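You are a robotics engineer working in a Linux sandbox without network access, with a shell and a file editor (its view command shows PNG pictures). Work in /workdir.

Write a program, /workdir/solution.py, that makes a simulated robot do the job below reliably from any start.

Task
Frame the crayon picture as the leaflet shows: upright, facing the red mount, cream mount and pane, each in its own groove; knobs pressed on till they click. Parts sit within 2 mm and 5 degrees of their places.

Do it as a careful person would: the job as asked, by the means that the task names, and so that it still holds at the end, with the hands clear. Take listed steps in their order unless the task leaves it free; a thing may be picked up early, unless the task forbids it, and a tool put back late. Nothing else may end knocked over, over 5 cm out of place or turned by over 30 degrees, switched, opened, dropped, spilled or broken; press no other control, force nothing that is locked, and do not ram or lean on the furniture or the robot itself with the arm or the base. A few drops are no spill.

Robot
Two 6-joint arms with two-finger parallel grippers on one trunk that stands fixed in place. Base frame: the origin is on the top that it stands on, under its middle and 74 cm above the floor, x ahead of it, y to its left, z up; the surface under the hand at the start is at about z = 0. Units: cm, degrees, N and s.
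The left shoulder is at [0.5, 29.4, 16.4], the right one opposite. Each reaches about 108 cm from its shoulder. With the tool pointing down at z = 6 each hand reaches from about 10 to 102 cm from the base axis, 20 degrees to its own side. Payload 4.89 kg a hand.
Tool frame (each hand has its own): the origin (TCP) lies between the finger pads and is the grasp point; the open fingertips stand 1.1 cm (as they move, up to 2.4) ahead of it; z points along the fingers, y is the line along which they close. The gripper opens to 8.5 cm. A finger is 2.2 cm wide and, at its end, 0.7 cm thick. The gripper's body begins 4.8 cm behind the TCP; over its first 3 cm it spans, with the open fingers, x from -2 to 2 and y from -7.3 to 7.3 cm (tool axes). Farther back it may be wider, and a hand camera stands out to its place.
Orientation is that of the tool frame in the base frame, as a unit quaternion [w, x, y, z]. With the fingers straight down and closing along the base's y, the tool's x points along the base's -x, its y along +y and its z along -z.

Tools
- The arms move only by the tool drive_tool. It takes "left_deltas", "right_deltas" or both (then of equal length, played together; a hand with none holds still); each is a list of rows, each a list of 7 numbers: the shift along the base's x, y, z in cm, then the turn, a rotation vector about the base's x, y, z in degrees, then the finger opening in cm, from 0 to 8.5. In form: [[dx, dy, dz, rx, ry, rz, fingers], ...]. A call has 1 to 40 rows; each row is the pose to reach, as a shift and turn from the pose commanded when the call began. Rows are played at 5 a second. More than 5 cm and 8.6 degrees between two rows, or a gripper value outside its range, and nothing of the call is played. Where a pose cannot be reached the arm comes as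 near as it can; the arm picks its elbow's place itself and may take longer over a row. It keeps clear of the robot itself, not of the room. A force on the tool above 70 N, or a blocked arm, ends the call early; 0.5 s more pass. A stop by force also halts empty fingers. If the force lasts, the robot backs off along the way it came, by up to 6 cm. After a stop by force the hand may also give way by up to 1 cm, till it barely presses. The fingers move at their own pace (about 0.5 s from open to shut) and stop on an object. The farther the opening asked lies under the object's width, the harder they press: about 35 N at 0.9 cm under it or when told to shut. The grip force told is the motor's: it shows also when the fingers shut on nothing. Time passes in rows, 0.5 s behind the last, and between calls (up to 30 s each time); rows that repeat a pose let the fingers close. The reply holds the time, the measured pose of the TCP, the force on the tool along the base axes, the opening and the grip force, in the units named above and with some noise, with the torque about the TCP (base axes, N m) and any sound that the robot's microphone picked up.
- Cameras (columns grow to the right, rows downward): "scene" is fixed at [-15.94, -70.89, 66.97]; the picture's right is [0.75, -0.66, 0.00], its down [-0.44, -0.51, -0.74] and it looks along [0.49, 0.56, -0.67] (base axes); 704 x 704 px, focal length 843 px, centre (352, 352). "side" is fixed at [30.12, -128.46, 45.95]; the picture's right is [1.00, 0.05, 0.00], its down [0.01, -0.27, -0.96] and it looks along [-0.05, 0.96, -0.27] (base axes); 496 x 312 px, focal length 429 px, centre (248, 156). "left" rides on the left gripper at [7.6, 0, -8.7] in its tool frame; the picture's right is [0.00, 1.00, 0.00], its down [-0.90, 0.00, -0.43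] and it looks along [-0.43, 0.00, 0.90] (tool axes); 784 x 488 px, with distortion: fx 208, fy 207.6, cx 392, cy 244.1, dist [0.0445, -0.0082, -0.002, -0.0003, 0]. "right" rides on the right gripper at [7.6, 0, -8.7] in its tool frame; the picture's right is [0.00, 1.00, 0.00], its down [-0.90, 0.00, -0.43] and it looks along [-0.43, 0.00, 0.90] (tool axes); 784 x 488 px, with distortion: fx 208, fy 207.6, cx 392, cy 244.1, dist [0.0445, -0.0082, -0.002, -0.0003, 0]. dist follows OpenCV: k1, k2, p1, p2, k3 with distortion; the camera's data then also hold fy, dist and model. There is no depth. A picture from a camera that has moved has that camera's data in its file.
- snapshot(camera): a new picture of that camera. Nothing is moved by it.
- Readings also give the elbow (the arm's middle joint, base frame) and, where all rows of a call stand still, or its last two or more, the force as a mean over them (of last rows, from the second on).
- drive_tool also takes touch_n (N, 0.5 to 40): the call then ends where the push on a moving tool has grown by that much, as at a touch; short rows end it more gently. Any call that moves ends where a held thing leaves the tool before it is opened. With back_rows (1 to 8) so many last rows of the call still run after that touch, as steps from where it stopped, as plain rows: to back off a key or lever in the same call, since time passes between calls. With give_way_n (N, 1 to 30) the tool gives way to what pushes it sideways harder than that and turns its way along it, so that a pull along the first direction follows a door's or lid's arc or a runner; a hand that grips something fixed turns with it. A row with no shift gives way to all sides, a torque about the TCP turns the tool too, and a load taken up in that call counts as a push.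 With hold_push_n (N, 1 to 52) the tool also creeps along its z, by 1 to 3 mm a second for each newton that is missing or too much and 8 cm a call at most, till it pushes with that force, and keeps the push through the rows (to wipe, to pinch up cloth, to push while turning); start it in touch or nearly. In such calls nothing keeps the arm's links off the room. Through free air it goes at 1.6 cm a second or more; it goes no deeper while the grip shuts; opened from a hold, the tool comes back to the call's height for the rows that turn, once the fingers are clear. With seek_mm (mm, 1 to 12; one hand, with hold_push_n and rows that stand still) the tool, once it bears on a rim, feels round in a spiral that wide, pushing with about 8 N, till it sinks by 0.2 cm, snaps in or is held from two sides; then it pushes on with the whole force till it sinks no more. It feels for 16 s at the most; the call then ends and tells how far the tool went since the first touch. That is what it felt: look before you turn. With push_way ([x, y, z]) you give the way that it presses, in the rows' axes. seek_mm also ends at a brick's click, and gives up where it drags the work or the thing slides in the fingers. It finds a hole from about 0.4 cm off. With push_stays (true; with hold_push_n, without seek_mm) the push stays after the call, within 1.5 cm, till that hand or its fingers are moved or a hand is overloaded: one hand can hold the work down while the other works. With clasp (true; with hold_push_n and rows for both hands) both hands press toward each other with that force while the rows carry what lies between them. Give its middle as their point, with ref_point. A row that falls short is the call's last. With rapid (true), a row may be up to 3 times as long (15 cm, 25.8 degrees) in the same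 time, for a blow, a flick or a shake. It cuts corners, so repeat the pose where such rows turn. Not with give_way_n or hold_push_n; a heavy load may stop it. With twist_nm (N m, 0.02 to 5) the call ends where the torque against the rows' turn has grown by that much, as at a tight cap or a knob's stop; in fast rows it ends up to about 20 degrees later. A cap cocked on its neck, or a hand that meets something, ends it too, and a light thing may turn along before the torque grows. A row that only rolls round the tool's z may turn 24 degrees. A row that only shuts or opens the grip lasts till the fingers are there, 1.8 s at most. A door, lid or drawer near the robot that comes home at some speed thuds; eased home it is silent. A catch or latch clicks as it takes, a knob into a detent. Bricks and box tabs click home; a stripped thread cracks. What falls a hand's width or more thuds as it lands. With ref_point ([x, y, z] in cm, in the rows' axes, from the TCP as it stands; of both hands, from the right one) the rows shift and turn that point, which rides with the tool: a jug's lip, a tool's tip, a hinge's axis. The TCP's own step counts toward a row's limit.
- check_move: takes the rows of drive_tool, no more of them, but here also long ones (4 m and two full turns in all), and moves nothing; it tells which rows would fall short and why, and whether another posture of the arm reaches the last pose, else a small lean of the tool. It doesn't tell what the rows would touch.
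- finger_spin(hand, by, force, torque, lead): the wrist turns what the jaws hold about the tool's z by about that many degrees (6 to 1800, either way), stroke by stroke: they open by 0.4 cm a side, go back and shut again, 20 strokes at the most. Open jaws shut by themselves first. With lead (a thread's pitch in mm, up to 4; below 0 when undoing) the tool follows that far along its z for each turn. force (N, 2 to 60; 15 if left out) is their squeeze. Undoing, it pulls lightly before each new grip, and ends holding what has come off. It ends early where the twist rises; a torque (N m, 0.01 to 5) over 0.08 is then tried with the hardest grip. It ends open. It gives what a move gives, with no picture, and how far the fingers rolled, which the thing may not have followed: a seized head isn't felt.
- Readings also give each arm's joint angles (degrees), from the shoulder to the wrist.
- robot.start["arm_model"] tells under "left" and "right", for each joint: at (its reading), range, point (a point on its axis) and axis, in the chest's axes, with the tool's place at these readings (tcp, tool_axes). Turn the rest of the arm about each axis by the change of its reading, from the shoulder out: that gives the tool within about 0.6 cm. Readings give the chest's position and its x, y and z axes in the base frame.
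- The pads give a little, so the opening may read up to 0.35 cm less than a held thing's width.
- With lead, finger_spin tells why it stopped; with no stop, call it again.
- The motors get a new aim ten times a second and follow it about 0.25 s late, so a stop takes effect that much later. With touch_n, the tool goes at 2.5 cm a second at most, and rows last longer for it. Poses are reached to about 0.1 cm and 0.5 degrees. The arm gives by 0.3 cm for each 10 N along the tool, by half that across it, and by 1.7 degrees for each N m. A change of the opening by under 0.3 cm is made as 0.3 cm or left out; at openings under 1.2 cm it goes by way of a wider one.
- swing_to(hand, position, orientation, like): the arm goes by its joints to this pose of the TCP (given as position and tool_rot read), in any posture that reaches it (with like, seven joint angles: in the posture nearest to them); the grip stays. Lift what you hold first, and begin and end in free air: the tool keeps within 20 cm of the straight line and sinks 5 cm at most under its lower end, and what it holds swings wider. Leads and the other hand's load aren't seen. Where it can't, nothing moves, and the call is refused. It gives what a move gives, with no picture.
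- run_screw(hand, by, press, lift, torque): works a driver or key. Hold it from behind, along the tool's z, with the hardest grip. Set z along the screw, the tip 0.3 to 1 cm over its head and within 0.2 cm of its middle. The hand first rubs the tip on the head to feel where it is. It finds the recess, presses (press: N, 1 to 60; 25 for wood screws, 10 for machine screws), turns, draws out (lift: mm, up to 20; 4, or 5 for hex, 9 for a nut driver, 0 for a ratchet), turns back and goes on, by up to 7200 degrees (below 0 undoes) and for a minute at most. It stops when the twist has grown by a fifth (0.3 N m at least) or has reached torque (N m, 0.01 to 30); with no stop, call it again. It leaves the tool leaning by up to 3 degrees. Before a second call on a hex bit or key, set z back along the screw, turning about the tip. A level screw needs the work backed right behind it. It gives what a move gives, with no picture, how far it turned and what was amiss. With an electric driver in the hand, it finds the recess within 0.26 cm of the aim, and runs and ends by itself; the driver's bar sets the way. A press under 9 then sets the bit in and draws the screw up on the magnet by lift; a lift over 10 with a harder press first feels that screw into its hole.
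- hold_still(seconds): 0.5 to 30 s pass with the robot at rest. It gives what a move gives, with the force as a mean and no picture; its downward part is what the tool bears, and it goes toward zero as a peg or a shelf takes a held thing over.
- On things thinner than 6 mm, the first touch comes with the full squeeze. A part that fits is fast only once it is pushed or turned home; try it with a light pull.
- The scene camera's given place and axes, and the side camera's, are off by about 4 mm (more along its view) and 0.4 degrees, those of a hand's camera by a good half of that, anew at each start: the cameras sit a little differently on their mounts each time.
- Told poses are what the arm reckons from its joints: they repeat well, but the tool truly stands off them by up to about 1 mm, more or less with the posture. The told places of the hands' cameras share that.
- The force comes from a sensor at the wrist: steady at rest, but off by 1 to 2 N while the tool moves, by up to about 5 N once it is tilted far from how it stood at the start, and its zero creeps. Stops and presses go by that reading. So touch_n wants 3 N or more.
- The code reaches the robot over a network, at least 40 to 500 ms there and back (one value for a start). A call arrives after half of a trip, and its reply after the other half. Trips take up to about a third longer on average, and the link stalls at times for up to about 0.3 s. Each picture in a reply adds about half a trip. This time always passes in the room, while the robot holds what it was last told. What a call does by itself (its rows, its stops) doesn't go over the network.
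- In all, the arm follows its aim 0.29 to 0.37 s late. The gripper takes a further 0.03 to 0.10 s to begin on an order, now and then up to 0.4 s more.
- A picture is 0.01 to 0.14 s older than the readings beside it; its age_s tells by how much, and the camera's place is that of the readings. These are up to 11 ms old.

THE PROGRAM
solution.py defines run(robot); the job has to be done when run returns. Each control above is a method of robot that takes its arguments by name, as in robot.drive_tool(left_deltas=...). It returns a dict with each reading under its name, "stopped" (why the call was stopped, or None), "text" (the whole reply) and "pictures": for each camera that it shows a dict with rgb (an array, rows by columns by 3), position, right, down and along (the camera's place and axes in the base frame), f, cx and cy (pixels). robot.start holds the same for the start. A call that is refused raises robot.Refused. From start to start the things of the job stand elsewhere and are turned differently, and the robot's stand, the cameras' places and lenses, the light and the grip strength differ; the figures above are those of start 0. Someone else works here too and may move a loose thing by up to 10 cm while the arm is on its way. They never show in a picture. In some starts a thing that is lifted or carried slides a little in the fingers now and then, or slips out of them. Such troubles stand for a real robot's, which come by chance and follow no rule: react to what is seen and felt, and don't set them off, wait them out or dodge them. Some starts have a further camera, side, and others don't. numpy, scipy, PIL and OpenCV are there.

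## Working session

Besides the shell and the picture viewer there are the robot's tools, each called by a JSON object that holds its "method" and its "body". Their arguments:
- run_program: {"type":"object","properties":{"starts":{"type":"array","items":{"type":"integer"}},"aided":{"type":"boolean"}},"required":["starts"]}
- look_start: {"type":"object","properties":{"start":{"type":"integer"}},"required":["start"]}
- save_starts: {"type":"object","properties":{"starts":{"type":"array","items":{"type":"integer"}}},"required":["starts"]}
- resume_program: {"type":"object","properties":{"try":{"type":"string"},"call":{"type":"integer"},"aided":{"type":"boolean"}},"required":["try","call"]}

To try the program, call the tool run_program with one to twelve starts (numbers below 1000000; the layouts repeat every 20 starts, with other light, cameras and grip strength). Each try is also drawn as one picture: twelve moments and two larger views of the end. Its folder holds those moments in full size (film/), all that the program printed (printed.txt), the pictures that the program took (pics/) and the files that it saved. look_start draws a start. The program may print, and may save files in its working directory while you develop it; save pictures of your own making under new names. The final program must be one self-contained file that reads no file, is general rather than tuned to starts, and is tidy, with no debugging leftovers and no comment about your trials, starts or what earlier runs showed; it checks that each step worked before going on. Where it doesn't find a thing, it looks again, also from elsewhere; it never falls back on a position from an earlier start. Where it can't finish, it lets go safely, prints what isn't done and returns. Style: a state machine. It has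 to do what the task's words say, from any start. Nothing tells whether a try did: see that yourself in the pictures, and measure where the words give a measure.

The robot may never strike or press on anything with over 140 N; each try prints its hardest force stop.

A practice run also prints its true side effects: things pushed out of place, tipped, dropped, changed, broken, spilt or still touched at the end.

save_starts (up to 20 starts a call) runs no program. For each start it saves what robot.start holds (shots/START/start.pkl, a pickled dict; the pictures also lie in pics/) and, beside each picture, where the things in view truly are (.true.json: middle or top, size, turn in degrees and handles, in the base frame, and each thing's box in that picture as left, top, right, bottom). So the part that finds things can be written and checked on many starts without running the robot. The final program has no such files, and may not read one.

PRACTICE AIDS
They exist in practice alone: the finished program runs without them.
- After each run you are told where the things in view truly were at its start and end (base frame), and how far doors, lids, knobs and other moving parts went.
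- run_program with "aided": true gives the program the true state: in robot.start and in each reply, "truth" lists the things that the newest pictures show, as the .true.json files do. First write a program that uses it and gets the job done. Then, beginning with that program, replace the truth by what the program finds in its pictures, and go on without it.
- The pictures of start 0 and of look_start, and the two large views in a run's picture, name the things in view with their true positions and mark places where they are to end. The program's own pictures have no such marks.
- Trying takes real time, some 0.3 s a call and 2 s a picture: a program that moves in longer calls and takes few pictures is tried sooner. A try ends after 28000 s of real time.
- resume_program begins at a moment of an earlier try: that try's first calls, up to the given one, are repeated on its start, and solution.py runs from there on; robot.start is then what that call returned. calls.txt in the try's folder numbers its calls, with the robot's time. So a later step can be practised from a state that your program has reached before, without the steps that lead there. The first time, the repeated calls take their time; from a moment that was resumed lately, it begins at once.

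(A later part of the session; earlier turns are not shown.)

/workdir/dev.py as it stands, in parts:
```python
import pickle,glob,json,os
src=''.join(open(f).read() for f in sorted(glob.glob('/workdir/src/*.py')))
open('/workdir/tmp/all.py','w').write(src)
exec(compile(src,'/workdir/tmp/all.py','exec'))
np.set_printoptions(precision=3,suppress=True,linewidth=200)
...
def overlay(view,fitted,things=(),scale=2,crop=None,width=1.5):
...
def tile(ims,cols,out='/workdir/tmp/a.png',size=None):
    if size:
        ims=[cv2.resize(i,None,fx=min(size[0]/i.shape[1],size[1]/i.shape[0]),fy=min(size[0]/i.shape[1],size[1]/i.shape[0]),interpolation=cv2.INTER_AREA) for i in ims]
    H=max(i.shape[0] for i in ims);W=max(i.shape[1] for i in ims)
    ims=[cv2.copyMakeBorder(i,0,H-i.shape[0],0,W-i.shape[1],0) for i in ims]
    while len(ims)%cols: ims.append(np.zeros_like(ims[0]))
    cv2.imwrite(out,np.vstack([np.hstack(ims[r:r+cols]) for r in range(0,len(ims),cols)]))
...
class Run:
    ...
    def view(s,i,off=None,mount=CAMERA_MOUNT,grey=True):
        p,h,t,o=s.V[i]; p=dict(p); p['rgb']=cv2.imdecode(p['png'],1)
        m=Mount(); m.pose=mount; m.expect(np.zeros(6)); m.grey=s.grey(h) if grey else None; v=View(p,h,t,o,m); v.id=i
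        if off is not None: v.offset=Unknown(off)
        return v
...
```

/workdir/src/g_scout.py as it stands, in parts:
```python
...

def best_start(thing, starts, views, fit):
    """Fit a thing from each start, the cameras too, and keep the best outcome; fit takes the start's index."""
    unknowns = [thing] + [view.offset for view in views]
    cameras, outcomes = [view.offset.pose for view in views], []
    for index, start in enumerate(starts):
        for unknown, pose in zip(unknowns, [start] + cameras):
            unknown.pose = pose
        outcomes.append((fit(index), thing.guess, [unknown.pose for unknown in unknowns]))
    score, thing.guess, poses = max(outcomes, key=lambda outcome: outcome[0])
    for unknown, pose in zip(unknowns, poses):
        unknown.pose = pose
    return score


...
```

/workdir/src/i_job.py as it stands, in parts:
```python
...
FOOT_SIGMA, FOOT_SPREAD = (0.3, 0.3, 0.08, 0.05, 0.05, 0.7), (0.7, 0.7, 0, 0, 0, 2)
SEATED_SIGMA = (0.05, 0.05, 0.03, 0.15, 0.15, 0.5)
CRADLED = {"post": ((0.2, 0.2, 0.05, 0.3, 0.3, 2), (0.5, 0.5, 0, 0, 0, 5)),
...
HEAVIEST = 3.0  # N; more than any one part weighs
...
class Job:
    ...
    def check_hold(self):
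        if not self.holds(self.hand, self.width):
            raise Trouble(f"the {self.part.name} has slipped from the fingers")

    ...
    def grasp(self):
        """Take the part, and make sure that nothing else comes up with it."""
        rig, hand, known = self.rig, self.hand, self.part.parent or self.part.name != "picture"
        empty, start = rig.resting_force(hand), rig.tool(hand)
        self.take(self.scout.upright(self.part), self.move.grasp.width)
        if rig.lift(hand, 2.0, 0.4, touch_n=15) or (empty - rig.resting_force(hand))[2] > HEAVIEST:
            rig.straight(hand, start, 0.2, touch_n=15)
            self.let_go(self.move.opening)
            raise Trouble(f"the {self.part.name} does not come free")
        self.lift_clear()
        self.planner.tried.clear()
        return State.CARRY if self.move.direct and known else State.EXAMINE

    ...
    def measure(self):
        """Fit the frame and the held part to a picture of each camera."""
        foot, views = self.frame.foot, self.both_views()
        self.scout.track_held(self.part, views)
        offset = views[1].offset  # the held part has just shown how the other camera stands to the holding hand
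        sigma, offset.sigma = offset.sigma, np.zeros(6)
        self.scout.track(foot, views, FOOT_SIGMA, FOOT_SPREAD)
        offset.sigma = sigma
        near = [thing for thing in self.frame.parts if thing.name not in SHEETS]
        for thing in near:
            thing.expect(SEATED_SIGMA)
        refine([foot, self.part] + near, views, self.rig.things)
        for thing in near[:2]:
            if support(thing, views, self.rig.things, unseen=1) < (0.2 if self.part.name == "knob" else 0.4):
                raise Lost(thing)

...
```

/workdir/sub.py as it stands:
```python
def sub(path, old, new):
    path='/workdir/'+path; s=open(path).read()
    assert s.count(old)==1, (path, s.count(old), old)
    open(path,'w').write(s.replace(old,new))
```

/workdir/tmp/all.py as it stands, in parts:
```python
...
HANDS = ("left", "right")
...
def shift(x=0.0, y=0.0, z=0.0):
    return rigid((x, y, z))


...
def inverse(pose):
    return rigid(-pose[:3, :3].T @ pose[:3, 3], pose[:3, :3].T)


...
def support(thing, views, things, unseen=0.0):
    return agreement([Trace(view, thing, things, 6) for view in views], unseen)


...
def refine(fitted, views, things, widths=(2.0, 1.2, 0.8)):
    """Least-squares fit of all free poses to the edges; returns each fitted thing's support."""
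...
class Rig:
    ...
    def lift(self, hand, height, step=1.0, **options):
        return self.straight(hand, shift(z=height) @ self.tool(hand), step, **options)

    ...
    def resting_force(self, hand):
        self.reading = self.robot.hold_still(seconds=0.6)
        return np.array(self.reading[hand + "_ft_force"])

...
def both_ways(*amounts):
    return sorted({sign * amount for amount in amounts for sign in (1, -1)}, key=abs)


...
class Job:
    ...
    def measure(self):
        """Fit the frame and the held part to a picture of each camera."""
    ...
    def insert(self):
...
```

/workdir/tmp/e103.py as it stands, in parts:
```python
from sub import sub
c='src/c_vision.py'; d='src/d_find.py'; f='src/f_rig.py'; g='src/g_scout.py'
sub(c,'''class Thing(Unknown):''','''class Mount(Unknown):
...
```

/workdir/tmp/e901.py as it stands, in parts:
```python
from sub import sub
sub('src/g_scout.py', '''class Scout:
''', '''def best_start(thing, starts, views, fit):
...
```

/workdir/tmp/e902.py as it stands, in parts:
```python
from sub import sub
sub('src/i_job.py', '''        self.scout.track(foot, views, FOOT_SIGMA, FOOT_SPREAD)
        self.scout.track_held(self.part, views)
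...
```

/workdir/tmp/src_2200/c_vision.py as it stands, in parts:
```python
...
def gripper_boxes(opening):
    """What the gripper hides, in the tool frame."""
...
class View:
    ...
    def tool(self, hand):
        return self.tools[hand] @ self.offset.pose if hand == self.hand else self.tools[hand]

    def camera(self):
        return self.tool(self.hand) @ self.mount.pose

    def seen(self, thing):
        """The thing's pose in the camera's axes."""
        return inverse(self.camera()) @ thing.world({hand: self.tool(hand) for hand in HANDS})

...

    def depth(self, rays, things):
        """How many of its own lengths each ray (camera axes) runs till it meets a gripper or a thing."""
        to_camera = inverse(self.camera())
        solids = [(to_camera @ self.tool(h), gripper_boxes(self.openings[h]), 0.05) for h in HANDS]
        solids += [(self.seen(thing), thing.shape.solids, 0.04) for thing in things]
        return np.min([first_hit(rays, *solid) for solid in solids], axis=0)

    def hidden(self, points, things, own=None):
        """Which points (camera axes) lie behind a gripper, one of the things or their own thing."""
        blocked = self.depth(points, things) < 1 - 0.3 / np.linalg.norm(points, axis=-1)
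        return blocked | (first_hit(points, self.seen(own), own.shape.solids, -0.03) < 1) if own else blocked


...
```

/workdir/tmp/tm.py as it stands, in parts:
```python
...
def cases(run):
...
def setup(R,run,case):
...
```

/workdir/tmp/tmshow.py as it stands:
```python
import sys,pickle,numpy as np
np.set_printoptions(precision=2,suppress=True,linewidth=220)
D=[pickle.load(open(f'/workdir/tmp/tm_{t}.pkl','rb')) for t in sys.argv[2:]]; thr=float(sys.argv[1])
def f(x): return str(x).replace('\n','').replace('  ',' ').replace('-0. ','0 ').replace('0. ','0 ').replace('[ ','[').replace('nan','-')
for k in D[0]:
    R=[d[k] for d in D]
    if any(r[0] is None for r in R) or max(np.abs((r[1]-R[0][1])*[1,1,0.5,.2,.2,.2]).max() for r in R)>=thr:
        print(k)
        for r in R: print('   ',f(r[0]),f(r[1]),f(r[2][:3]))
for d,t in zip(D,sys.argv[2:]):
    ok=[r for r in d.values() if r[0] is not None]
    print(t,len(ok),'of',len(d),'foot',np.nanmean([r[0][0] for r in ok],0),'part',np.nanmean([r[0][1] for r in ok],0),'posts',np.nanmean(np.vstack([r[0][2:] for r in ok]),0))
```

```bash
cd /workdir && cat > tmp/v2.py <<'EOF'
import sys; sys.path.insert(0,'/workdir/tmp')
from tm import *
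ims=[]
for run,call in (('048_start442',229),('048_start314',271),('048_start421',234)):
    R=Run(run); case=[c for c in cases(run) if c[1]==call][0]
    job,V=setup(R,run,case); job.measure()
    fitted=[job.frame.foot,job.part]+[t for t in job.frame.parts if t.name=='post']
    ims.append(overlay(V[0],fitted,job.rig.things,4,(280,120,520,400)))
tile(ims,3,size=(640,760))
EOF
./py tmp/v2.py; sed -n 1,165p src/b_shapes.py
```

```text
# --------------------------------------------------------------------------
# The kit's shapes
# --------------------------------------------------------------------------

class Shape:
    """What a thing looks like.

    lines: straight edges; details: edges on the +x face, which blur together when seen from aside;
    clouds: convex bodies, of which only the outline counts;
    solids: boxes that hide what lies behind; bulk: boxes to keep clear of;
    marks: pairs of a cue (a colour or an edge) and the points that show it;
    sketch: the few long edges by which it is known from afar.
    """

    def __init__(self, lines=(), clouds=(), solids=(), bulk=None, marks=(), details=(), sketch=()):
        self.lines, self.details, self.sketch = (np.array(edges, float).reshape(-1, 2, 3)
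                                                 for edges in (lines, details, sketch))
        self.clouds, self.solids, self.marks = list(clouds), list(solids), list(marks)
        self.bulk = self.solids if bulk is None else bulk
        if self.bulk:
            self.corners = np.vstack([grid(*part.T) for part in self.bulk])
            self.centre = shift(*self.bulk[0].mean(0))

    def edges(self, eye):
        """All edges as seen from eye."""
        result = [self.lines] + [self.details] * bool(eye[0] > 1 + 0.7 * abs(eye[1]))
        for cloud in self.clouds:
            ahead = cloud.mean(0) - eye
            across = np.linalg.svd(ahead[None])[2][1:]
            rays = cloud - eye
            image = 1e3 * (rays @ across.T) / np.maximum(rays @ ahead, 1e-3)[:, None] * np.linalg.norm(ahead)
            result.append(loop(cloud[cv2.convexHull(image.astype(np.float32), returnPoints=False)[:, 0]]))
        return np.concatenate(result)

    def spheres(self):
        """Spheres that fill the bulk."""
        result = []
        for low, high in self.bulk:
            radius = np.clip((high - low).min() / 2, 0.3, 1.2)
            inset = np.minimum(0.7 * radius, (high - low) / 2)
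            counts = np.ceil((high - low - 2 * inset) / 2.2).astype(int) + 1
            points = grid(*[np.linspace(a, b, n) for a, b, n in zip(low + inset, high - inset, counts)])
            result.append(np.c_[points, np.full(len(points), radius)])
        return np.vstack(result)


def grid(xs, ys, zs):
    return np.array(list(itertools.product(*map(np.atleast_1d, (xs, ys, zs)))), float)


def loop(corners):
    corners = np.array(corners, float)
    return np.stack([corners, np.roll(corners, -1, axis=0)], axis=1)


def ring(x, radius, z, count=14):
    angles = np.arange(count) * 2 * np.pi / count
    return np.c_[x + radius * np.cos(angles), radius * np.sin(angles), np.full(count, z)]


def lathe(x, profile):
    return np.vstack([ring(x, radius, z, 20) for radius, z in profile])


def rectangle(x, y, z, middle=0.0):
    return loop([(middle - x, -y, z), (middle + x, -y, z), (middle + x, y, z), (middle - x, y, z)])


def box_edges(x, y, height):
    bottom, top = rectangle(x, y, 0), rectangle(x, y, height)
    return np.concatenate([bottom, top, np.stack([bottom[:, 0], top[:, 0]], axis=1)])


def outline_marks(x, y, z):
    return [("edge x", grid((-x, x), np.linspace(-0.8, 0.8, 7) * y, z)),
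            ("edge y", grid(np.linspace(-0.85, 0.85, 9) * x, (-y, y), z))]


BOARD_TOP, RACK_FLOOR = 1.8, 0.6
FOOT_TOP, SOCKET_X, SOCKET_DEPTH = 2.6, 9.0, 1.4
POST_TOP, PEG_TOP, PEG_X = 13.8, 16.4, -0.3
GROOVES, GROOVE_END = (-1.05, -0.35, 0.35, 1.05), 2.65
SHEET_HALF, SHEET_TOP = 8.52, 12.08
RAIL_TOP, RAIL_HOLE_X = 1.4, 9.3
KNOB_TOP = 1.7


def board_shape():
    return Shape(box_edges(12.5, 15, BOARD_TOP), solids=[box(12.5, 15, (0, BOARD_TOP))],
                 marks=[("wood", grid((-11, -4, 3, 11), (-13.5, -12, -2, 12, 13.5), BOARD_TOP))]
                 + outline_marks(12.5, 15, BOARD_TOP))


def foot_shape():
    sockets = [rectangle(1.05, 1.85, FOOT_TOP, x) for x in (-SOCKET_X, SOCKET_X)]
    return Shape(np.concatenate([box_edges(12.5, 5.5, FOOT_TOP)[4:]] + sockets),
                 solids=[box(12.5, 5.5, (0, FOOT_TOP))],
                 marks=[("grey", grid(np.linspace(-11, 11, 7), (-4, 4), FOOT_TOP)),
                        ("edge x", grid((-10.05, -7.95, 7.95, 10.05), (-0.9, 0.9), FOOT_TOP))]
                 + outline_marks(12.5, 5.5, FOOT_TOP))


def post_shape():
    """Upright on its origin, the grooves facing +x."""
    body = np.delete(box_edges(1, 1.8, POST_TOP), 5, axis=0)
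    grooves = [[(1, y + side, 2.5), (1, y + side, POST_TOP - 0.6)] for y in GROOVES for side in (-0.135, 0.135)]
    funnels = [[(0.25, -1.3, POST_TOP), (0.25, 1.3, POST_TOP)]]
    peg = lathe(PEG_X, [(0.4, POST_TOP), (0.4, PEG_TOP - 0.1), (0.3, PEG_TOP)])
    solids = [box(1, 1.8, (0, POST_TOP)), box((PEG_X - 0.26, PEG_X + 0.26), 0.26, (POST_TOP, PEG_TOP - 0.1))]
    return Shape(np.concatenate([body, funnels]), [peg], solids, details=grooves, sketch=box_edges(1, 1.8, POST_TOP),
                 marks=[("walnut", grid(0, (-1, 1), z)) for z in (2.5, 7.5, 13)])


def sheet_shape(window=None, clear=False):
    """Upright on its origin; the picture's drawing faces +y."""
    slab = box(SHEET_HALF, 0.09, (0, SHEET_TOP))
    outline = loop([(-SHEET_HALF, 0, 0), (SHEET_HALF, 0, 0), (SHEET_HALF, 0, SHEET_TOP), (-SHEET_HALF, 0, SHEET_TOP)])
    lines, solids = outline[:0], [] if clear else [slab]
    if window:
        x, bar = SHEET_HALF - window[0], window[1]
        lines = loop([(-x, 0, bar), (x, 0, bar), (x, 0, SHEET_TOP - bar), (-x, 0, SHEET_TOP - bar)])
        solids = [box((s * (x + 0.1), s * SHEET_HALF), 0.09, (0, SHEET_TOP)) for s in (-1, 1)]
        solids += [box(SHEET_HALF, 0.09, z) for z in ((0, bar - 0.1), (SHEET_TOP - bar + 0.1, SHEET_TOP))]
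    return Shape(lines, [grid(*slab.T)], solids, [slab], sketch=np.concatenate([outline, lines]))


def rail_shape():
    holes = [loop(ring(x, 0.54, z, 10)) for x in (-RAIL_HOLE_X, RAIL_HOLE_X) for z in (0, RAIL_TOP)]
    body = box_edges(10.6, 1.8, RAIL_TOP)
    return Shape(np.concatenate([body] + holes), solids=[box(10.6, 1.8, (0, RAIL_TOP))], sketch=body,
                 marks=[("walnut", grid(np.linspace(-8, 8, 5), (-0.9, 0.9), RAIL_TOP / 2))])


def knob_shape():
    body = lathe(0, [(1.02, 0), (1.09, 0.3), (1.09, 1.1), (0.89, 1.55), (0.5, KNOB_TOP)])
    return Shape(loop(ring(0, 0.44, 0, 8)), [body], [box(0.7, 0.7, (0, 1.4))], [box(1.1, 1.1, (0, KNOB_TOP))],
                 marks=[("brass", ring(0, 0.7, 0.9, 10)), ("not brass", ring(0, 2.2, 0.9, 10))])


def leaflet_shape():
    """The front edge along y through the origin, the page leaning back toward +x."""
    page = np.array([(0, -21, 0.1), (0, 21, 0.1), (14, 21, 26.5), (14, -21, 26.5)])
    steps = [box((x, 20), 21.3, (0, (x + 2) * 26.5 / 14)) for x in np.arange(0, 14, 2.0)]
    margin = np.array([(0.53 * z, y, z) for z in (1.5, 6) for y in (-20.2, -1, 20.2)])
    return Shape(loop(page), bulk=steps,
                 marks=[("white", margin), ("grey", grid(-1.2, (-15, -5, 5, 15), 0)),
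                        ("not white", grid(1.5, (-23, 23), 1.5)), ("edge x", grid(0, np.linspace(-19, 19, 9), 0))])


def slot_shape():
    return Shape([[(-SHEET_HALF, 0, BOARD_TOP - RACK_FLOOR), (SHEET_HALF, 0, BOARD_TOP - RACK_FLOOR)]])


SHAPES = {"foot": foot_shape(), "board": board_shape(), "leaflet": leaflet_shape(), "post": post_shape(),
          "picture": sheet_shape(), "red mount": sheet_shape((2.05, 1.52)), "cream mount": sheet_shape((1.45, 0.92)),
          "pane": sheet_shape(clear=True), "rail": rail_shape(), "knob": knob_shape(), "slot": slot_shape()}
SHEETS = ("picture", "red mount", "cream mount", "pane")
ORDER = ("post", "post") + SHEETS + ("rail", "knob", "knob")

# The places that the two boards have for their parts.
CRADLES = (("post", flat(-1, 6, RACK_FLOOR, 0)), ("post", flat(6.5, 6, RACK_FLOOR, 0)), ("rail", flat(-8, 0, 2.6, 90)),
           ("knob", flat(-1, -6, BOARD_TOP, 0)), ("knob", flat(6.5, -6, BOARD_TOP, 0)))
SLOTS = tuple(shift(0, y, RACK_FLOOR) for y in (-10.5, -4.3, 1.9, 8.1))
```

View /workdir/tmp/a.png

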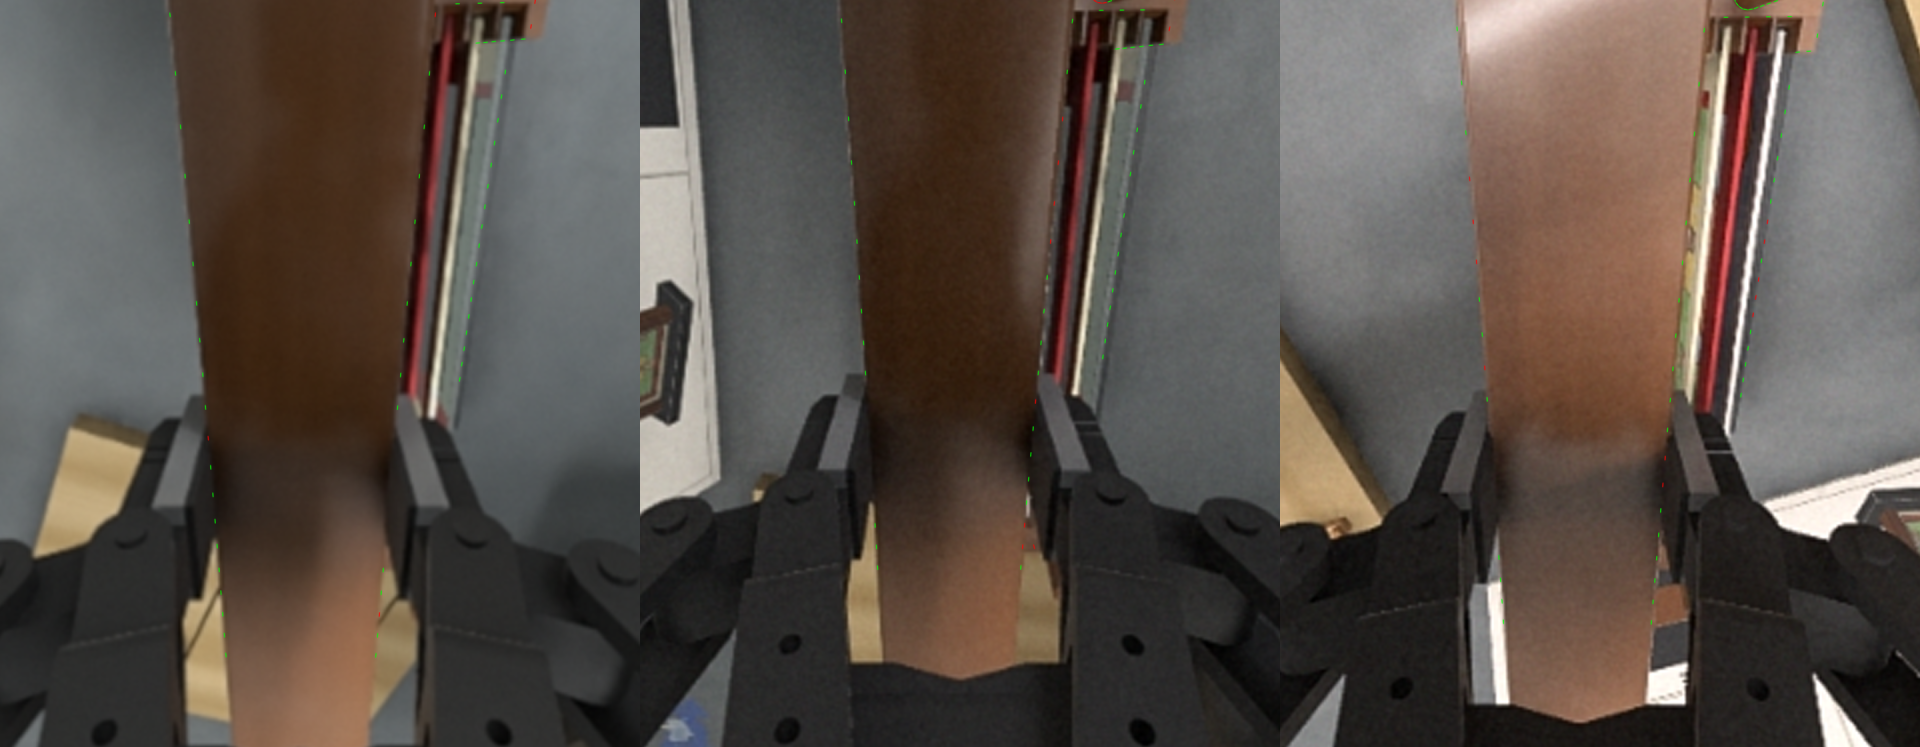

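```bash
cd /workdir && grep -n "\.depth(\|\.hidden(" src/*.py && cat > tmp/e903.py <<'EOF'
from sub import sub
sub('src/c_vision.py', '''    def depth(self, rays, things):
        """How many of its own lengths each ray (camera axes) runs till it meets a gripper or a thing."""
        to_camera = inverse(self.camera())
        solids = [(to_camera @ self.tool(h), gripper_boxes(self.openings[h]), 0.05) for h in HANDS]
        solids += [(self.seen(thing), thing.shape.solids, 0.04) for thing in things]
''', '''    def depth(self, rays, things, base=None):
        """How many of its own lengths each ray (camera axes) runs till it meets a gripper or a thing.

        What stands on the base counts as larger, lest its edges be taken for those of the base.
        """
        to_camera = inverse(self.camera())
        solids = [(to_camera @ self.tool(h), gripper_boxes(self.openings[h]), 0.05) for h in HANDS]
        solids += [(self.seen(t), *((t.shape.bulk, 0.35) if base and t.parent is base else (t.shape.solids, 0.04)))
                   for t in things]
''')
sub('src/c_vision.py', "self.depth(points, things) < 1", "self.depth(points, things, own) < 1")
EOF
./py tmp/e903.py && time ./py tmp/tm.py d rail $(cat tmp/runlist); ./py tmp/tmshow.py 0.07 b c d
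```

```text
src/c_vision.py:119:        blocked = self.depth(points, things) < 1 - 0.3 / np.linalg.norm(points, axis=-1)
src/c_vision.py:164:        keep &= ~view.hidden(ends, [t for t in things if t is not thing], thing).any(0)
src/d_find.py:23:    return sample(log_tones(view), pixels)[view.inside(pixels) & ~view.hidden(points, [])]
src/d_find.py:64:        clear = view.inside(pixels) & ~view.hidden(seen, [t for t in things if t is not thing])
src/d_find.py:89:                clear = np.kron(~view.hidden(points[::3, ::3], []), np.ones((3, 3), bool))[:len(x), :x.shape[1]]
src/d_hunt.py:21:        depth = view.depth(rays, known)
('039_start302', ('rail', 215, 62, 63))
    [[0.5 0.85] [0.74 0.79] [0.8 0.85] [- 0.85]] [-0.02 -3.97 4.79 0.08 -0.17 -0.21] [-0.07 -0.06 -0.05]
    [[0.53 0.85] [0.73 0.79] [0.79 0.87] [- 0.85]] [0.03 -3.87 4.75 0.18 0.07 0.33] [0  -0.11 -0.1 ]
    [[- 0.87] [0.74 0.79] [0.8 0.87] [- 0.85]] [0  -3.94 4.78 0.12 -0.09 -0.03] [-0.05 -0.07 -0.07]
('039_start306', ('rail', 224, 62, 63))
    [[0.76 0.88] [0.72 0.8 ] [0.73 0.69] [- 0.88]] [0  -4.05 5.13 -0.48 -0.61 0.47] [-0.13 0.09 -0.03]
    [[0.84 0.88] [0.72 0.79] [0.45 0.69] [- 0.88]] [-0.07 -3.71 5.06 -0.4 -0.28 -0.24] [-0.09 0.14 -0.18]
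    [[- 0.87] [0.72 0.8 ] [0.49 0.7 ] [- 0.88]] [-0.04 -3.91 5.08 -0.44 -0.4  0.33] [-0.12 0.11 -0.09]
('039_start307', ('rail', 236, 65, 66))
    [[0.69 0.82] [0.79 0.77] [- 0.74] [0.61 0.76]] [-0.05 -3.95 5.37 -0.11 0.12 0.16] [-0.06 -0.01 0.05]
    [[0.7 0.82] [0.79 0.78] [- 0.76] [0.61 0.76]] [-0.05 -3.94 5.37 -0.12 0.12 0.16] [-0.06 -0.02 0.06]
    [[- 0.83] [0.8 0.76] [- 0.74] [0.81 0.76]] [-0.04 -4.05 5.3 -0.15 0.1  0.01] [-0.05 0.02 -0.06]
('046_start312', ('rail', 235, 64, 65))
    [[0.9 0.88] [0.77 0.77] [0.81 0.71] [- 0.8 ]] [-0.04 -4.05 5.26 0.62 0.34 0.24] [0.03 0.04 -0.04]
    [[0.9 0.88] [0.76 0.77] [0.81 0.71] [- 0.8 ]] [-0.04 -4.05 5.26 0.61 0.35 0.24] [0.03 0.04 -0.04]
    [[- 0.89] [0.77 0.77] [0.56 0.73] [- 0.8 ]] [-0.08 -3.97 5.26 0.6  0.28 -0.25] [0.04 0.05 -0.07]
('048_start314', ('rail', 271, 76, 77))
    [[0.7 0.87] [0.76 0.81] [0.78 0.83] [- 0.88]] [0.06 -4.16 5.05 -0.55 0.5 -0.04] [-0.02 -0.08 0.1 ]
    [[0.86 0.87] [0.78 0.71] [0.48 0.82] [- 0.88]] [0.04 -3.83 4.92 -0.36 0.65 0.04] [0  -0.17 -0.07]
    [[- 0.88] [0.77 0.81] [0.78 0.83] [- 0.88]] [0.08 -4.12 5.04 -0.55 0.58 0.22] [0  -0.09 0.07]
('048_start318', ('rail', 222, 62, 63))
    [[0.9 0.78] [0.77 0.68] [0.33 0.7 ] [- 0.85]] [-0.22 -3.86 5.39 0.21 -0.1  0.24] [-0.14 -0.09 0.2 ]
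    [[0.58 0.79] [0.77 0.84] [0.78 0.7 ] [- 0.86]] [-0.05 -4.16 5.26 0.16 0.12 -0.04] [-0.05 0.07 -0.06]
    [[- 0.79] [0.77 0.84] [0.79 0.71] [- 0.86]] [-0.04 -4.15 5.28 0.16 0.14 0.02] [-0.05 0.07 -0.05]
('048_start318', ('rail', 284, 81, 82))
    [[0.76 0.84] [0.83 0.62] [0.46 0.7 ] [- 0.81]] [0.4 -3.79 5.34 -0.01 -0.65 -0.4 ] [-0.02 0.05 -0.08]
    [[0.76 0.84] [0.83 0.69] [0.84 0.68] [- 0.82]] [0.61 -3.77 5.33 0.05 -0.5 -0.32] [-0.05 -0.02 -0.12]
    [[- 0.84] [0.83 0.7 ] [0.83 0.67] [- 0.82]] [0.63 -3.74 5.31 0.07 -0.41 -0.13] [-0.05 -0.03 -0.15]
('048_start421', ('rail', 234, 66, 67))
    [[0.9 0.85] [0.78 0.5 ] [- 0.73] [0.52 0.77]] [-0.04 -3.7  5.43 -0.01 0.1 -0.49] [0  0.07 0.24]
    [[0.6 0.87] [0.76 0.73] [- 0.73] [0.86 0.79]] [-0.03 -4.17 5.23 -0.05 0.09 -0.35] [-0.14 -0.14 0.03]
    [[- 0.87] [0.76 0.73] [- 0.73] [0.86 0.79]] [-0.03 -4.18 5.22 -0.05 0.11 -0.41] [-0.14 -0.14 0.03]
('048_start421', ('rail', 244, 69, 70))
    [[0.92 0.84] [0.78 0.47] [- 0.71] [0.55 0.78]] [0.02 -3.95 5.23 0.01 0.11 0.31] [0  0.06 0.28]
    [[0.86 0.85] [0.78 0.72] [- 0.71] [0.87 0.77]] [0.04 -4.31 5.08 -0.07 0.13 0.63] [-0.04 -0.15 0 ]
    [[- 0.86] [0.78 0.72] [- 0.71] [0.87 0.78]] [0.03 -4.34 5.07 -0.1  0.14 0.5 ] [-0.03 -0.16 -0.02]
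('048_start421', ('rail', 257, 72, 73))
    [[0.93 0.84] [0.78 0.49] [- 0.71] [0.5 0.78]] [0.12 -4.04 5.59 0.25 0.03 -0.12] [0.07 0.1 0.25]
    [[0.87 0.85] [0.79 0.72] [- 0.71] [0.88 0.79]] [0.11 -4.42 5.44 0.12 0.07 0.1 ] [0.03 -0.12 -0.03]
    [[- 0.87] [0.79 0.73] [- 0.71] [0.89 0.79]] [0.1 -4.46 5.43 0.09 0.09 -0.09] [0.03 -0.14 -0.07]
('048_start421', ('rail', 272, 77, 78))
    [[0.92 0.85] [0.8 0.44] [- 0.71] [0.51 0.75]] [0.08 -3.91 5.45 0.03 -0.25 0.11] [0.05 0.12 0.29]
    [[0.84 0.85] [0.81 0.7 ] [- 0.7 ] [0.88 0.75]] [0.09 -4.31 5.3 -0.11 -0.18 0.41] [0  -0.13 -0.02]
    [[- 0.87] [0.8 0.72] [- 0.71] [0.89 0.75]] [0.06 -4.38 5.27 -0.11 -0.13 0.06] [0  -0.16 -0.09]
('048_start421', ('rail', 286, 80, 81))
    [[0.92 0.85] [0.78 0.48] [- 0.72] [0.48 0.77]] [0.06 -4.14 5.53 0.21 -0.72 -0.39] [0.02 0.08 0.23]
    [[0.87 0.85] [0.79 0.71] [- 0.72] [0.86 0.77]] [0.05 -4.53 5.38 0.09 -0.66 -0.22] [-0.01 -0.13 -0.05]
    [[- 0.87] [0.78 0.72] [- 0.71] [0.87 0.77]] [0.04 -4.56 5.37 0.08 -0.67 -0.38] [-0.01 -0.15 -0.09]
('048_start421', ('rail', 297, 83, 84))
    [[0.93 0.85] [0.62 0.51] [- 0.73] [0.54 0.79]] [-0.06 -4.01 5.17 -0.42 0.24 -0.14] [-0.02 -0.03 0.2 ]
    [[0.89 0.86] [0.77 0.71] [- 0.73] [0.89 0.78]] [-0.01 -4.32 5.02 0.26 -0.04 0.44] [0  -0.18 -0.06]
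    [[- 0.87] [0.73 0.71] [- 0.73] [0.89 0.78]] [0.01 -4.36 5.  0.12 0  0.22] [-0.02 -0.19 -0.06]
('048_start421', ('rail', 310, 86, 87))
    [[0.91 0.85] [0.39 0.52] [- 0.72] [0.49 0.78]] [0.49 -3.95 5.53 -0.44 0.08 0.15] [0.15 0.12 0.3 ]
    [[0.74 0.86] [0.44 0.6 ] [- 0.72] [0.37 0.79]] [0.9 -4.26 5.43 -0.9  0.2 -0.18] [-0.01 0.11 -0.11]
    [[- 0.86] [0.39 0.56] [- 0.72] [0.47 0.78]] [0.96 -4.43 5.35 -0.94 0.19 -0.01] [-0.03 0  -0.22]
('048_start421', ('rail', 383, 109, 110))
    [[0.73 0.85] [0.76 0.78] [- 0.71] [0.83 0.78]] [-0.14 -4.04 5.25 0.12 -1.34 -0.14] [-0.02 0.01 -0.12]
    [[0.74 0.85] [0.77 0.78] [- 0.71] [0.76 0.78]] [-0.12 -4.01 5.24 0.12 -1.31 0.08] [-0.03 0.01 -0.12]
    [[0.68 0.85] [0.75 0.78] [- 0.7 ] [0.54 0.77]] [-0.08 -3.93 5.18 0.08 -1.27 0.39] [-0.07 0.1 -0.1 ]
('048_start442', ('rail', 229, 62, 63))
    [[0.44 0.87] [0.79 0.8 ] [0.83 0.79] [- 0.88]] [0  -4.05 5.27 -0.06 -0.42 -0.34] [-0.07 -0.11 -0.05]
    [[0.8 0.87] [0.79 0.78] [0.5 0.8 ] [- 0.87]] [0  -3.73 5.17 0.19 -0.25 -0.34] [-0.02 -0.13 -0.22]
    [[- 0.87] [0.78 0.81] [0.82 0.79] [- 0.88]] [0.02 -4.02 5.26 -0.06 -0.35 -0.14] [-0.05 -0.12 -0.08]
b 33 of 33 foot [0.76 0.86] part [0.77 0.7 ] posts [0.72 0.77]
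c 33 of 33 foot [0.75 0.86] part [0.78 0.75] posts [0.78 0.77]
d 33 of 33 foot [0.81 0.87] part [0.77 0.76] posts [0.79 0.77]
real	0m41.030s
user	0m45.706s
sys	0m2.403s
```

```bash
cd /workdir && cat > tmp/e904.py <<'EOF'
from sub import sub
sub('src/g_scout.py', '''def best_start(thing, starts, views, fit):
    """Fit a thing from each start, the cameras too, and keep the best outcome; fit takes the start's index."""
    unknowns = [thing] + [view.offset for view in views]
    cameras, outcomes = [view.offset.pose for view in views], []
    for index, start in enumerate(starts):
        for unknown, pose in zip(unknowns, [start] + cameras):
''', '''def best_start(thing, starts, views, fit, others=()):
    """Run fit(index) from each start of a thing, with the cameras and the others as they were; keep the best."""
    unknowns = [thing, *others] + [view.offset for view in views]
    rest, outcomes = [unknown.pose for unknown in unknowns[1:]], []
    for index, start in enumerate(starts):
        for unknown, pose in zip(unknowns, [start] + rest):
''')
sub('src/i_job.py', '''        refine([foot, self.part] + near, views, self.rig.things)
        for thing in near[:2]:
''', '''        fitted = [foot, self.part] + near

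        def fit(index):
            refine(fitted, views, self.rig.things)
            shown = [support(thing, [view], self.rig.things, 0.5) for thing in fitted for view in views]
            return sum(shown) + 0.1 * (index == 0)

        best_start(foot, [foot.pose @ shift(y=y) for y in both_ways(0, 0.2)], views, fit, fitted[1:])
        for thing in near[:2]:
''')
EOF
./py tmp/e904.py && time ./py tmp/tm.py e rail $(cat tmp/runlist); ./py tmp/tmshow.py 0.03 d e
```

```text
('039_start306', ('rail', 224, 62, 63))
    [[- 0.87] [0.72 0.8 ] [0.49 0.7 ] [- 0.88]] [-0.04 -3.91 5.08 -0.44 -0.4  0.33] [-0.12 0.11 -0.09]
    [[- 0.87] [0.72 0.79] [0.72 0.68] [- 0.88]] [0  -4.01 5.1 -0.45 -0.46 0.67] [-0.14 0.09 -0.05]
('046_start312', ('rail', 235, 64, 65))
    [[- 0.89] [0.77 0.77] [0.56 0.73] [- 0.8 ]] [-0.08 -3.97 5.26 0.6  0.28 -0.25] [0.04 0.05 -0.07]
    [[- 0.88] [0.77 0.77] [0.81 0.71] [- 0.8 ]] [-0.04 -4.06 5.26 0.61 0.35 0.18] [0.04 0.04 -0.03]
('048_start421', ('rail', 383, 109, 110))
    [[0.68 0.85] [0.75 0.78] [- 0.7 ] [0.54 0.77]] [-0.08 -3.93 5.18 0.08 -1.27 0.39] [-0.07 0.1 -0.1 ]
    [[0.89 0.85] [0.76 0.78] [- 0.71] [0.84 0.77]] [-0.13 -4.07 5.26 0.1 -1.3  0.04] [-0.03 0.01 -0.09]
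d 33 of 33 foot [0.81 0.87] part [0.77 0.76] posts [0.79 0.77]
e 33 of 33 foot [0.86 0.87] part [0.77 0.76] posts [0.82 0.77]
real	0m52.027s
user	0m56.184s
sys	0m2.962s
```

```bash
cd /workdir && sed -i "s#glob.glob('/workdir/src/\*.py')#glob.glob(os.environ.get('SRC','/workdir/src')+'/*.py')#; s#open('/workdir/tmp/all.py','w').write(src)#_ALL='/workdir/tmp/all%s.py'%('_o' if 'SRC' in os.environ else ''); open(_ALL,'w').write(src)#; s#exec(compile(src,'/workdir/tmp/all.py','exec'))#exec(compile(src,_ALL,'exec'))#" dev.py && head -5 dev.py && (OMP_NUM_THREADS=1 SRC=/workdir/tmp/src_2200 ./py tmp/tm.py oldall all $(cat tmp/runlist) & OMP_NUM_THREADS=1 ./py tmp/tm.py eall all $(cat tmp/runlist); wait) ; ./py tmp/tmshow.py 0.09 oldall eall | grep -v -A2 "'rail'" | awk '/rail/{skip=3} skip>0{skip--;next} {print}'
```

```text
import pickle,glob,json,os
src=''.join(open(f).read() for f in sorted(glob.glob(os.environ.get('SRC','/workdir/src')+'/*.py')))
_ALL='/workdir/tmp/all%s.py'%('_o' if 'SRC' in os.environ else ''); open(_ALL,'w').write(src)
exec(compile(src,_ALL,'exec'))
np.set_printoptions(precision=3,suppress=True,linewidth=200)
    [[0.53 0.89] [0.75 0.26] [- 0.73] [0.86 0.79]] [-0.04 -4.01 4.84 0.06 0.85 -0.49] [0.16 0  -0.06]
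    [[0.85 0.89] [0.75 0.74] [- 0.74] [0.83 0.8 ]] [0  -4.08 5.22 0.08 -0.11 -0.55] [-0.03 -0.09 0 ]
('039_start303', ('red mount', 133, 38, 39))
    None the foot is not where it was [0.08 -0.09 0.01]
    None the foot is not where it was [0.11 -0.16 -0.12]
('039_start304', ('cream mount', 158, 46, 47))
    [[0.78 0.79] [0.76 0.63] [0.87 0.76] [0.81 0.74]] [0  -0.86 17.08 -3.93 0.09 2.09] [0.1 -0.06 -0.14]
    [[0.79 0.78] [0.76 0.67] [0.41 0.75] [0.81 0.75]] [0.16 -0.85 17.08 -3.96 0.01 2.1 ] [0.17 -0.14 -0.17]
('039_start304', ('cream mount', 187, 54, 55))
    [[0.78 0.79] [0.78 0.64] [0.86 0.79] [0.79 0.72]] [-0.22 -0.72 18.53 -4.14 1.6  1.07] [0.09 -0.04 -0.12]
    [[0.78 0.8 ] [0.79 0.66] [0.42 0.79] [0.79 0.75]] [-0.07 -0.73 18.54 -4.16 1.51 1. ] [0.17 -0.12 -0.17]
('039_start305', ('pane', 301, 93, 94))
    [[0.75 0.81] [0.89 0.6 ] [0.71 0.82] [0.68 0.71]] [0.04 0.08 17.64 -0.34 -0.78 0.07] [0.02 0.03 -0.09]
    [[0.74 0.8 ] [0.89 0.6 ] [0.7 0.82] [0.68 0.71]] [0.07 0.07 17.44 -0.39 -0.83 0.17] [0.01 0.05 -0.06]
('039_start307', ('pane', 206, 54, 55))
    [[0.71 0.87] [0.84 0.62] [0.6 0.62] [0.79 0.77]] [-0.06 -0.25 17.01 -1.25 0.25 0.21] [0.03 0.06 0.02]
    [[0.74 0.88] [0.76 0.63] [0.62 0.62] [0.79 0.77]] [-0.04 -0.08 17.11 -0.25 -0.36 0.39] [-0.03 0.02 -0.05]
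('039_start307', ('knob', 277, 72, 73))
    [[0.74 0.78] [0.83 0.23] [0.8 0.73] [0.76 0.82]] [0  -0.07 3.7  0.16 0.07 -0.11] [-0.16 0.02 -0.12]
    [[0.72 0.78] [0.82 0.54] [0.79 0.73] [0.77 0.78]] [0.01 0.06 3.71 0.17 0.07 -0.38] [-0.12 -0.01 -0.07]
('046_start311', ('pane', 192, 54, 55))
    [[0.83 0.88] [0.9 0.61] [0.77 0.64] [0.89 0.78]] [-0.14 -3.5 17.1 -0.27 0.04 -0.35] [0.04 0.06 -0.06]
    [[0.82 0.88] [0.87 0.62] [0.78 0.63] [0.9 0.78]] [-0.17 -3.41 17.14 0.26 0.14 -0.29] [0.03 0.04 -0.08]
('048_start318', ('pane', 192, 54, 55))
    [[0.81 0.86] [0.91 0.78] [0.89 0.71] [0.74 0.76]] [-0.02 -3.64 17.15 -0.88 0.18 0.14] [-0.06 0.05 -0.2 ]
    [[0.82 0.85] [0.9 0.78] [0.89 0.71] [0.72 0.76]] [-0.03 -3.49 17.04 -0.16 0.23 0.18] [-0.02 0.03 -0.12]
oldall 215 of 216 foot [0.75 0.84] part [0.82 0.74] posts [0.75 0.76]
eall 215 of 216 foot [0.74 0.85] part [0.82 0.77] posts [0.75 0.76]
```

```bash
cd /workdir && cat > tmp/e905.py <<'EOF'
from sub import sub
sub('src/i_job.py', '''        best_start(foot, [foot.pose @ shift(y=y) for y in both_ways(0, 0.2)], views, fit, fitted[1:])
''', '''        best_start(foot, [foot.pose @ shift(*step) for step in FOOT_STEPS], views, fit, fitted[1:])
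''')
sub('src/i_job.py', '''SEATED_SIGMA =''', '''FOOT_STEPS = ((0, 0), (0, 0.2), (0, -0.2), (0.2, 0), (-0.2, 0))
SEATED_SIGMA =''')
sub('src/i_job.py', '''        if rig.lift(hand, 2.0, 0.4, touch_n=15) or (empty - rig.resting_force(hand))[2] > HEAVIEST:
''', '''        stopped = rig.lift(hand, 2.0, 0.4, touch_n=15)
        weight = (empty - rig.resting_force(hand))[2]
        self.check_hold()
        if stopped or weight > HEAVIEST:
''')
EOF
./py tmp/e905.py; W=200 ./lg.sh 048_start421 "864.3 == APPROACH knob" "FOUND knob" | grep -v "fit#.*\(foot\|leaflet\)" | head -30;  W=200 ./lg.sh 048_start421 "FOUND knob" "== CARRY" | head -20; grep -n "knob" runs/048_start421/*.txt | grep -v "log.txt" | head; ls runs/048_start421
```

```text
 864.3 == APPROACH knob right call 410 cpu 142
 874.4 fit#745 board [117] 0.93 moved [0.02 0.05 0 0 0 0.01]
 874.4 fit#748 knob [117] 0.00 moved [0.1 -1. 0 0 0 0 ]
 874.4 !! TROUBLE the knob is not where it was
 874.4 == RECOVER knob right call 413 cpu 143
 877.3 drive right {'touch_n': 15} miss [-0.01 -0.01 0.03 0 0 0 ] F [-0.3 0.3 -0.1] open 4.60 
 881.0 drive right {'touch_n': 15} miss [0.01 0.04 -0.02 0 0 0 ] F [0.2 0.1 -0.3] open 4.60 
 881.0 == SEARCH knob right call 415 cpu 143
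 902.1 fit#784 board [118, 119, 120, 121] 0.85 moved [-0.04 -0.06 0 0 0 -0.03]
 902.1 fit#787 board [118, 119, 120, 121] 0.85 moved [0.21 -0.24 0 0 0 -0.03]
 902.1 fit#790 board [118, 119, 120, 121] 0.87 moved [-0.02 -0.01 0 0 0 0.01]
 902.1 fit#793 board [118, 119, 120, 121] 0.87 moved [0.25 -0.34 0 0 0 0.01]
 902.1 fit#796 board [118, 119, 120, 121] 0.51 moved [0.09 -0.19 0 0 0 -2.9 ]
 902.1 fit#799 board [118, 119, 120, 121] 0.52 moved [0.25 0.06 0 0 0 -0.02]
 902.1 fit#802 board [118, 119, 120, 121] 0.50 moved [0.39 -0.43 0 0 0 -0.07]
 920.0 fit#804 knob [118, 119, 120, 121, 122, 123, 124] 0.77 moved [0.02 -0.09 0.21 1.24 1.83 -0.23]
 920.0 fit#806 knob [118, 119, 120, 121, 122, 123, 124] 0.72 moved [0.13 -0.03 0.41 0.92 -0.38 -0.01]
 920.0 fit#808 knob [118, 119, 120, 121, 122, 123, 124] 0.00 moved [0.2 -0.49 0 -0.48 -0.08 0.02]
 920.0 fit#810 knob [118, 119, 120, 121, 122, 123, 124] 0.00 moved [0.1 0.01 0.1 -0.06 -0.07 -0.01]
 949.2 fit#813 knob [125, 126, 127] 0.80 moved [-0.01 -0.06 0.34 0.52 -1.39 0.01]
 949.2 fit#816 knob [125, 126, 127] 0.70 moved [-0.01 0.05 0.06 1.5 2.01 0.01]
 949.2 fit#819 knob [125, 126, 127] 0.58 moved [-0.01 0.11 0.21 2.33 -0.4 -0.03]
 949.2 fit#822 knob [125, 126, 127] 0.51 moved [0.02 0.08 0.13 -7.76 3.39 0.09]
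 949.2 fit#825 knob [125, 126, 127] 0.56 moved [-0.03 0.14 0.12 -10.26 -1.47 0.03]
 949.2 fit#828 knob [125, 126, 127] 0.51 moved [-0.11 0.14 0.08 -11.48 -14.1 0.47]
 949.2 fit#831 knob [125, 126, 127] 0.57 moved [-0.02 0 0.08 1.88 0.55 0.01]
 949.2 fit#834 knob [125, 126, 127] 0.58 moved [0.04 0.1 0.07 -6.92 4.6 -0.21]
 949.2 fit#837 knob [125, 126, 127] 0.54 moved [-0.03 0.06 0.04 -1.58 -4.04 -0.06]
 949.2 fit#840 knob [125, 126, 127] 0.51 moved [-0.01 0.07 0.06 -1.31 -3.63 0.07]
 949.2 fit#843 knob [125, 126, 127] 0.57 moved [0.04 0.12 0.16 1.96 -1.49 0.01]
 949.2 FOUND knob [35.12 -35.05 2.73] z axis [-0.02 -0.01 1. ] y axis [0 1. 0.01] []
 949.2 == PLAN knob right call 440 cpu 164
 949.2 plan right knob grasp [0 0 2.54 0 0 0 ] open 4.6 direct True
 949.2 == APPROACH knob right call 440 cpu 165
 958.9 fit#854 knob [128] 0.84 moved [-0.07 -0.01 0 0 0 0 ]
 962.9 drive right {'touch_n': 5} miss [0.08 0.01 0.01 -0.39 0.13 0.13] F [-0.1 0 0.2] open 4.60 
 965.4 == GRASP knob right call 448 cpu 165
 966.5 rest [-0.8 0.1 -0.1]
 972.2 drive right {'touch_n': 15} rel [-27.51 32.41 -12.47 -1.64 -1.61 -156.53] F [0.3 -0.1 -0.9] open 2.16 
 973.4 rest [0.3 0 -0.9]
 975.1 drive right {'touch_n': 15} rel [-27.51 32.37 -11.42 -1.64 -1.61 -156.53] F [0.2 0.4 -0.4] open 2.16 
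 975.1 == CARRY knob right call 454 cpu 165
runs/048_start421/printed.txt:4:approach: the knob is not where it was
calls.txt
film
film.png
fits.pkl
log.txt
pics
printed.txt
solution.py
states.pkl
texts.txt
```

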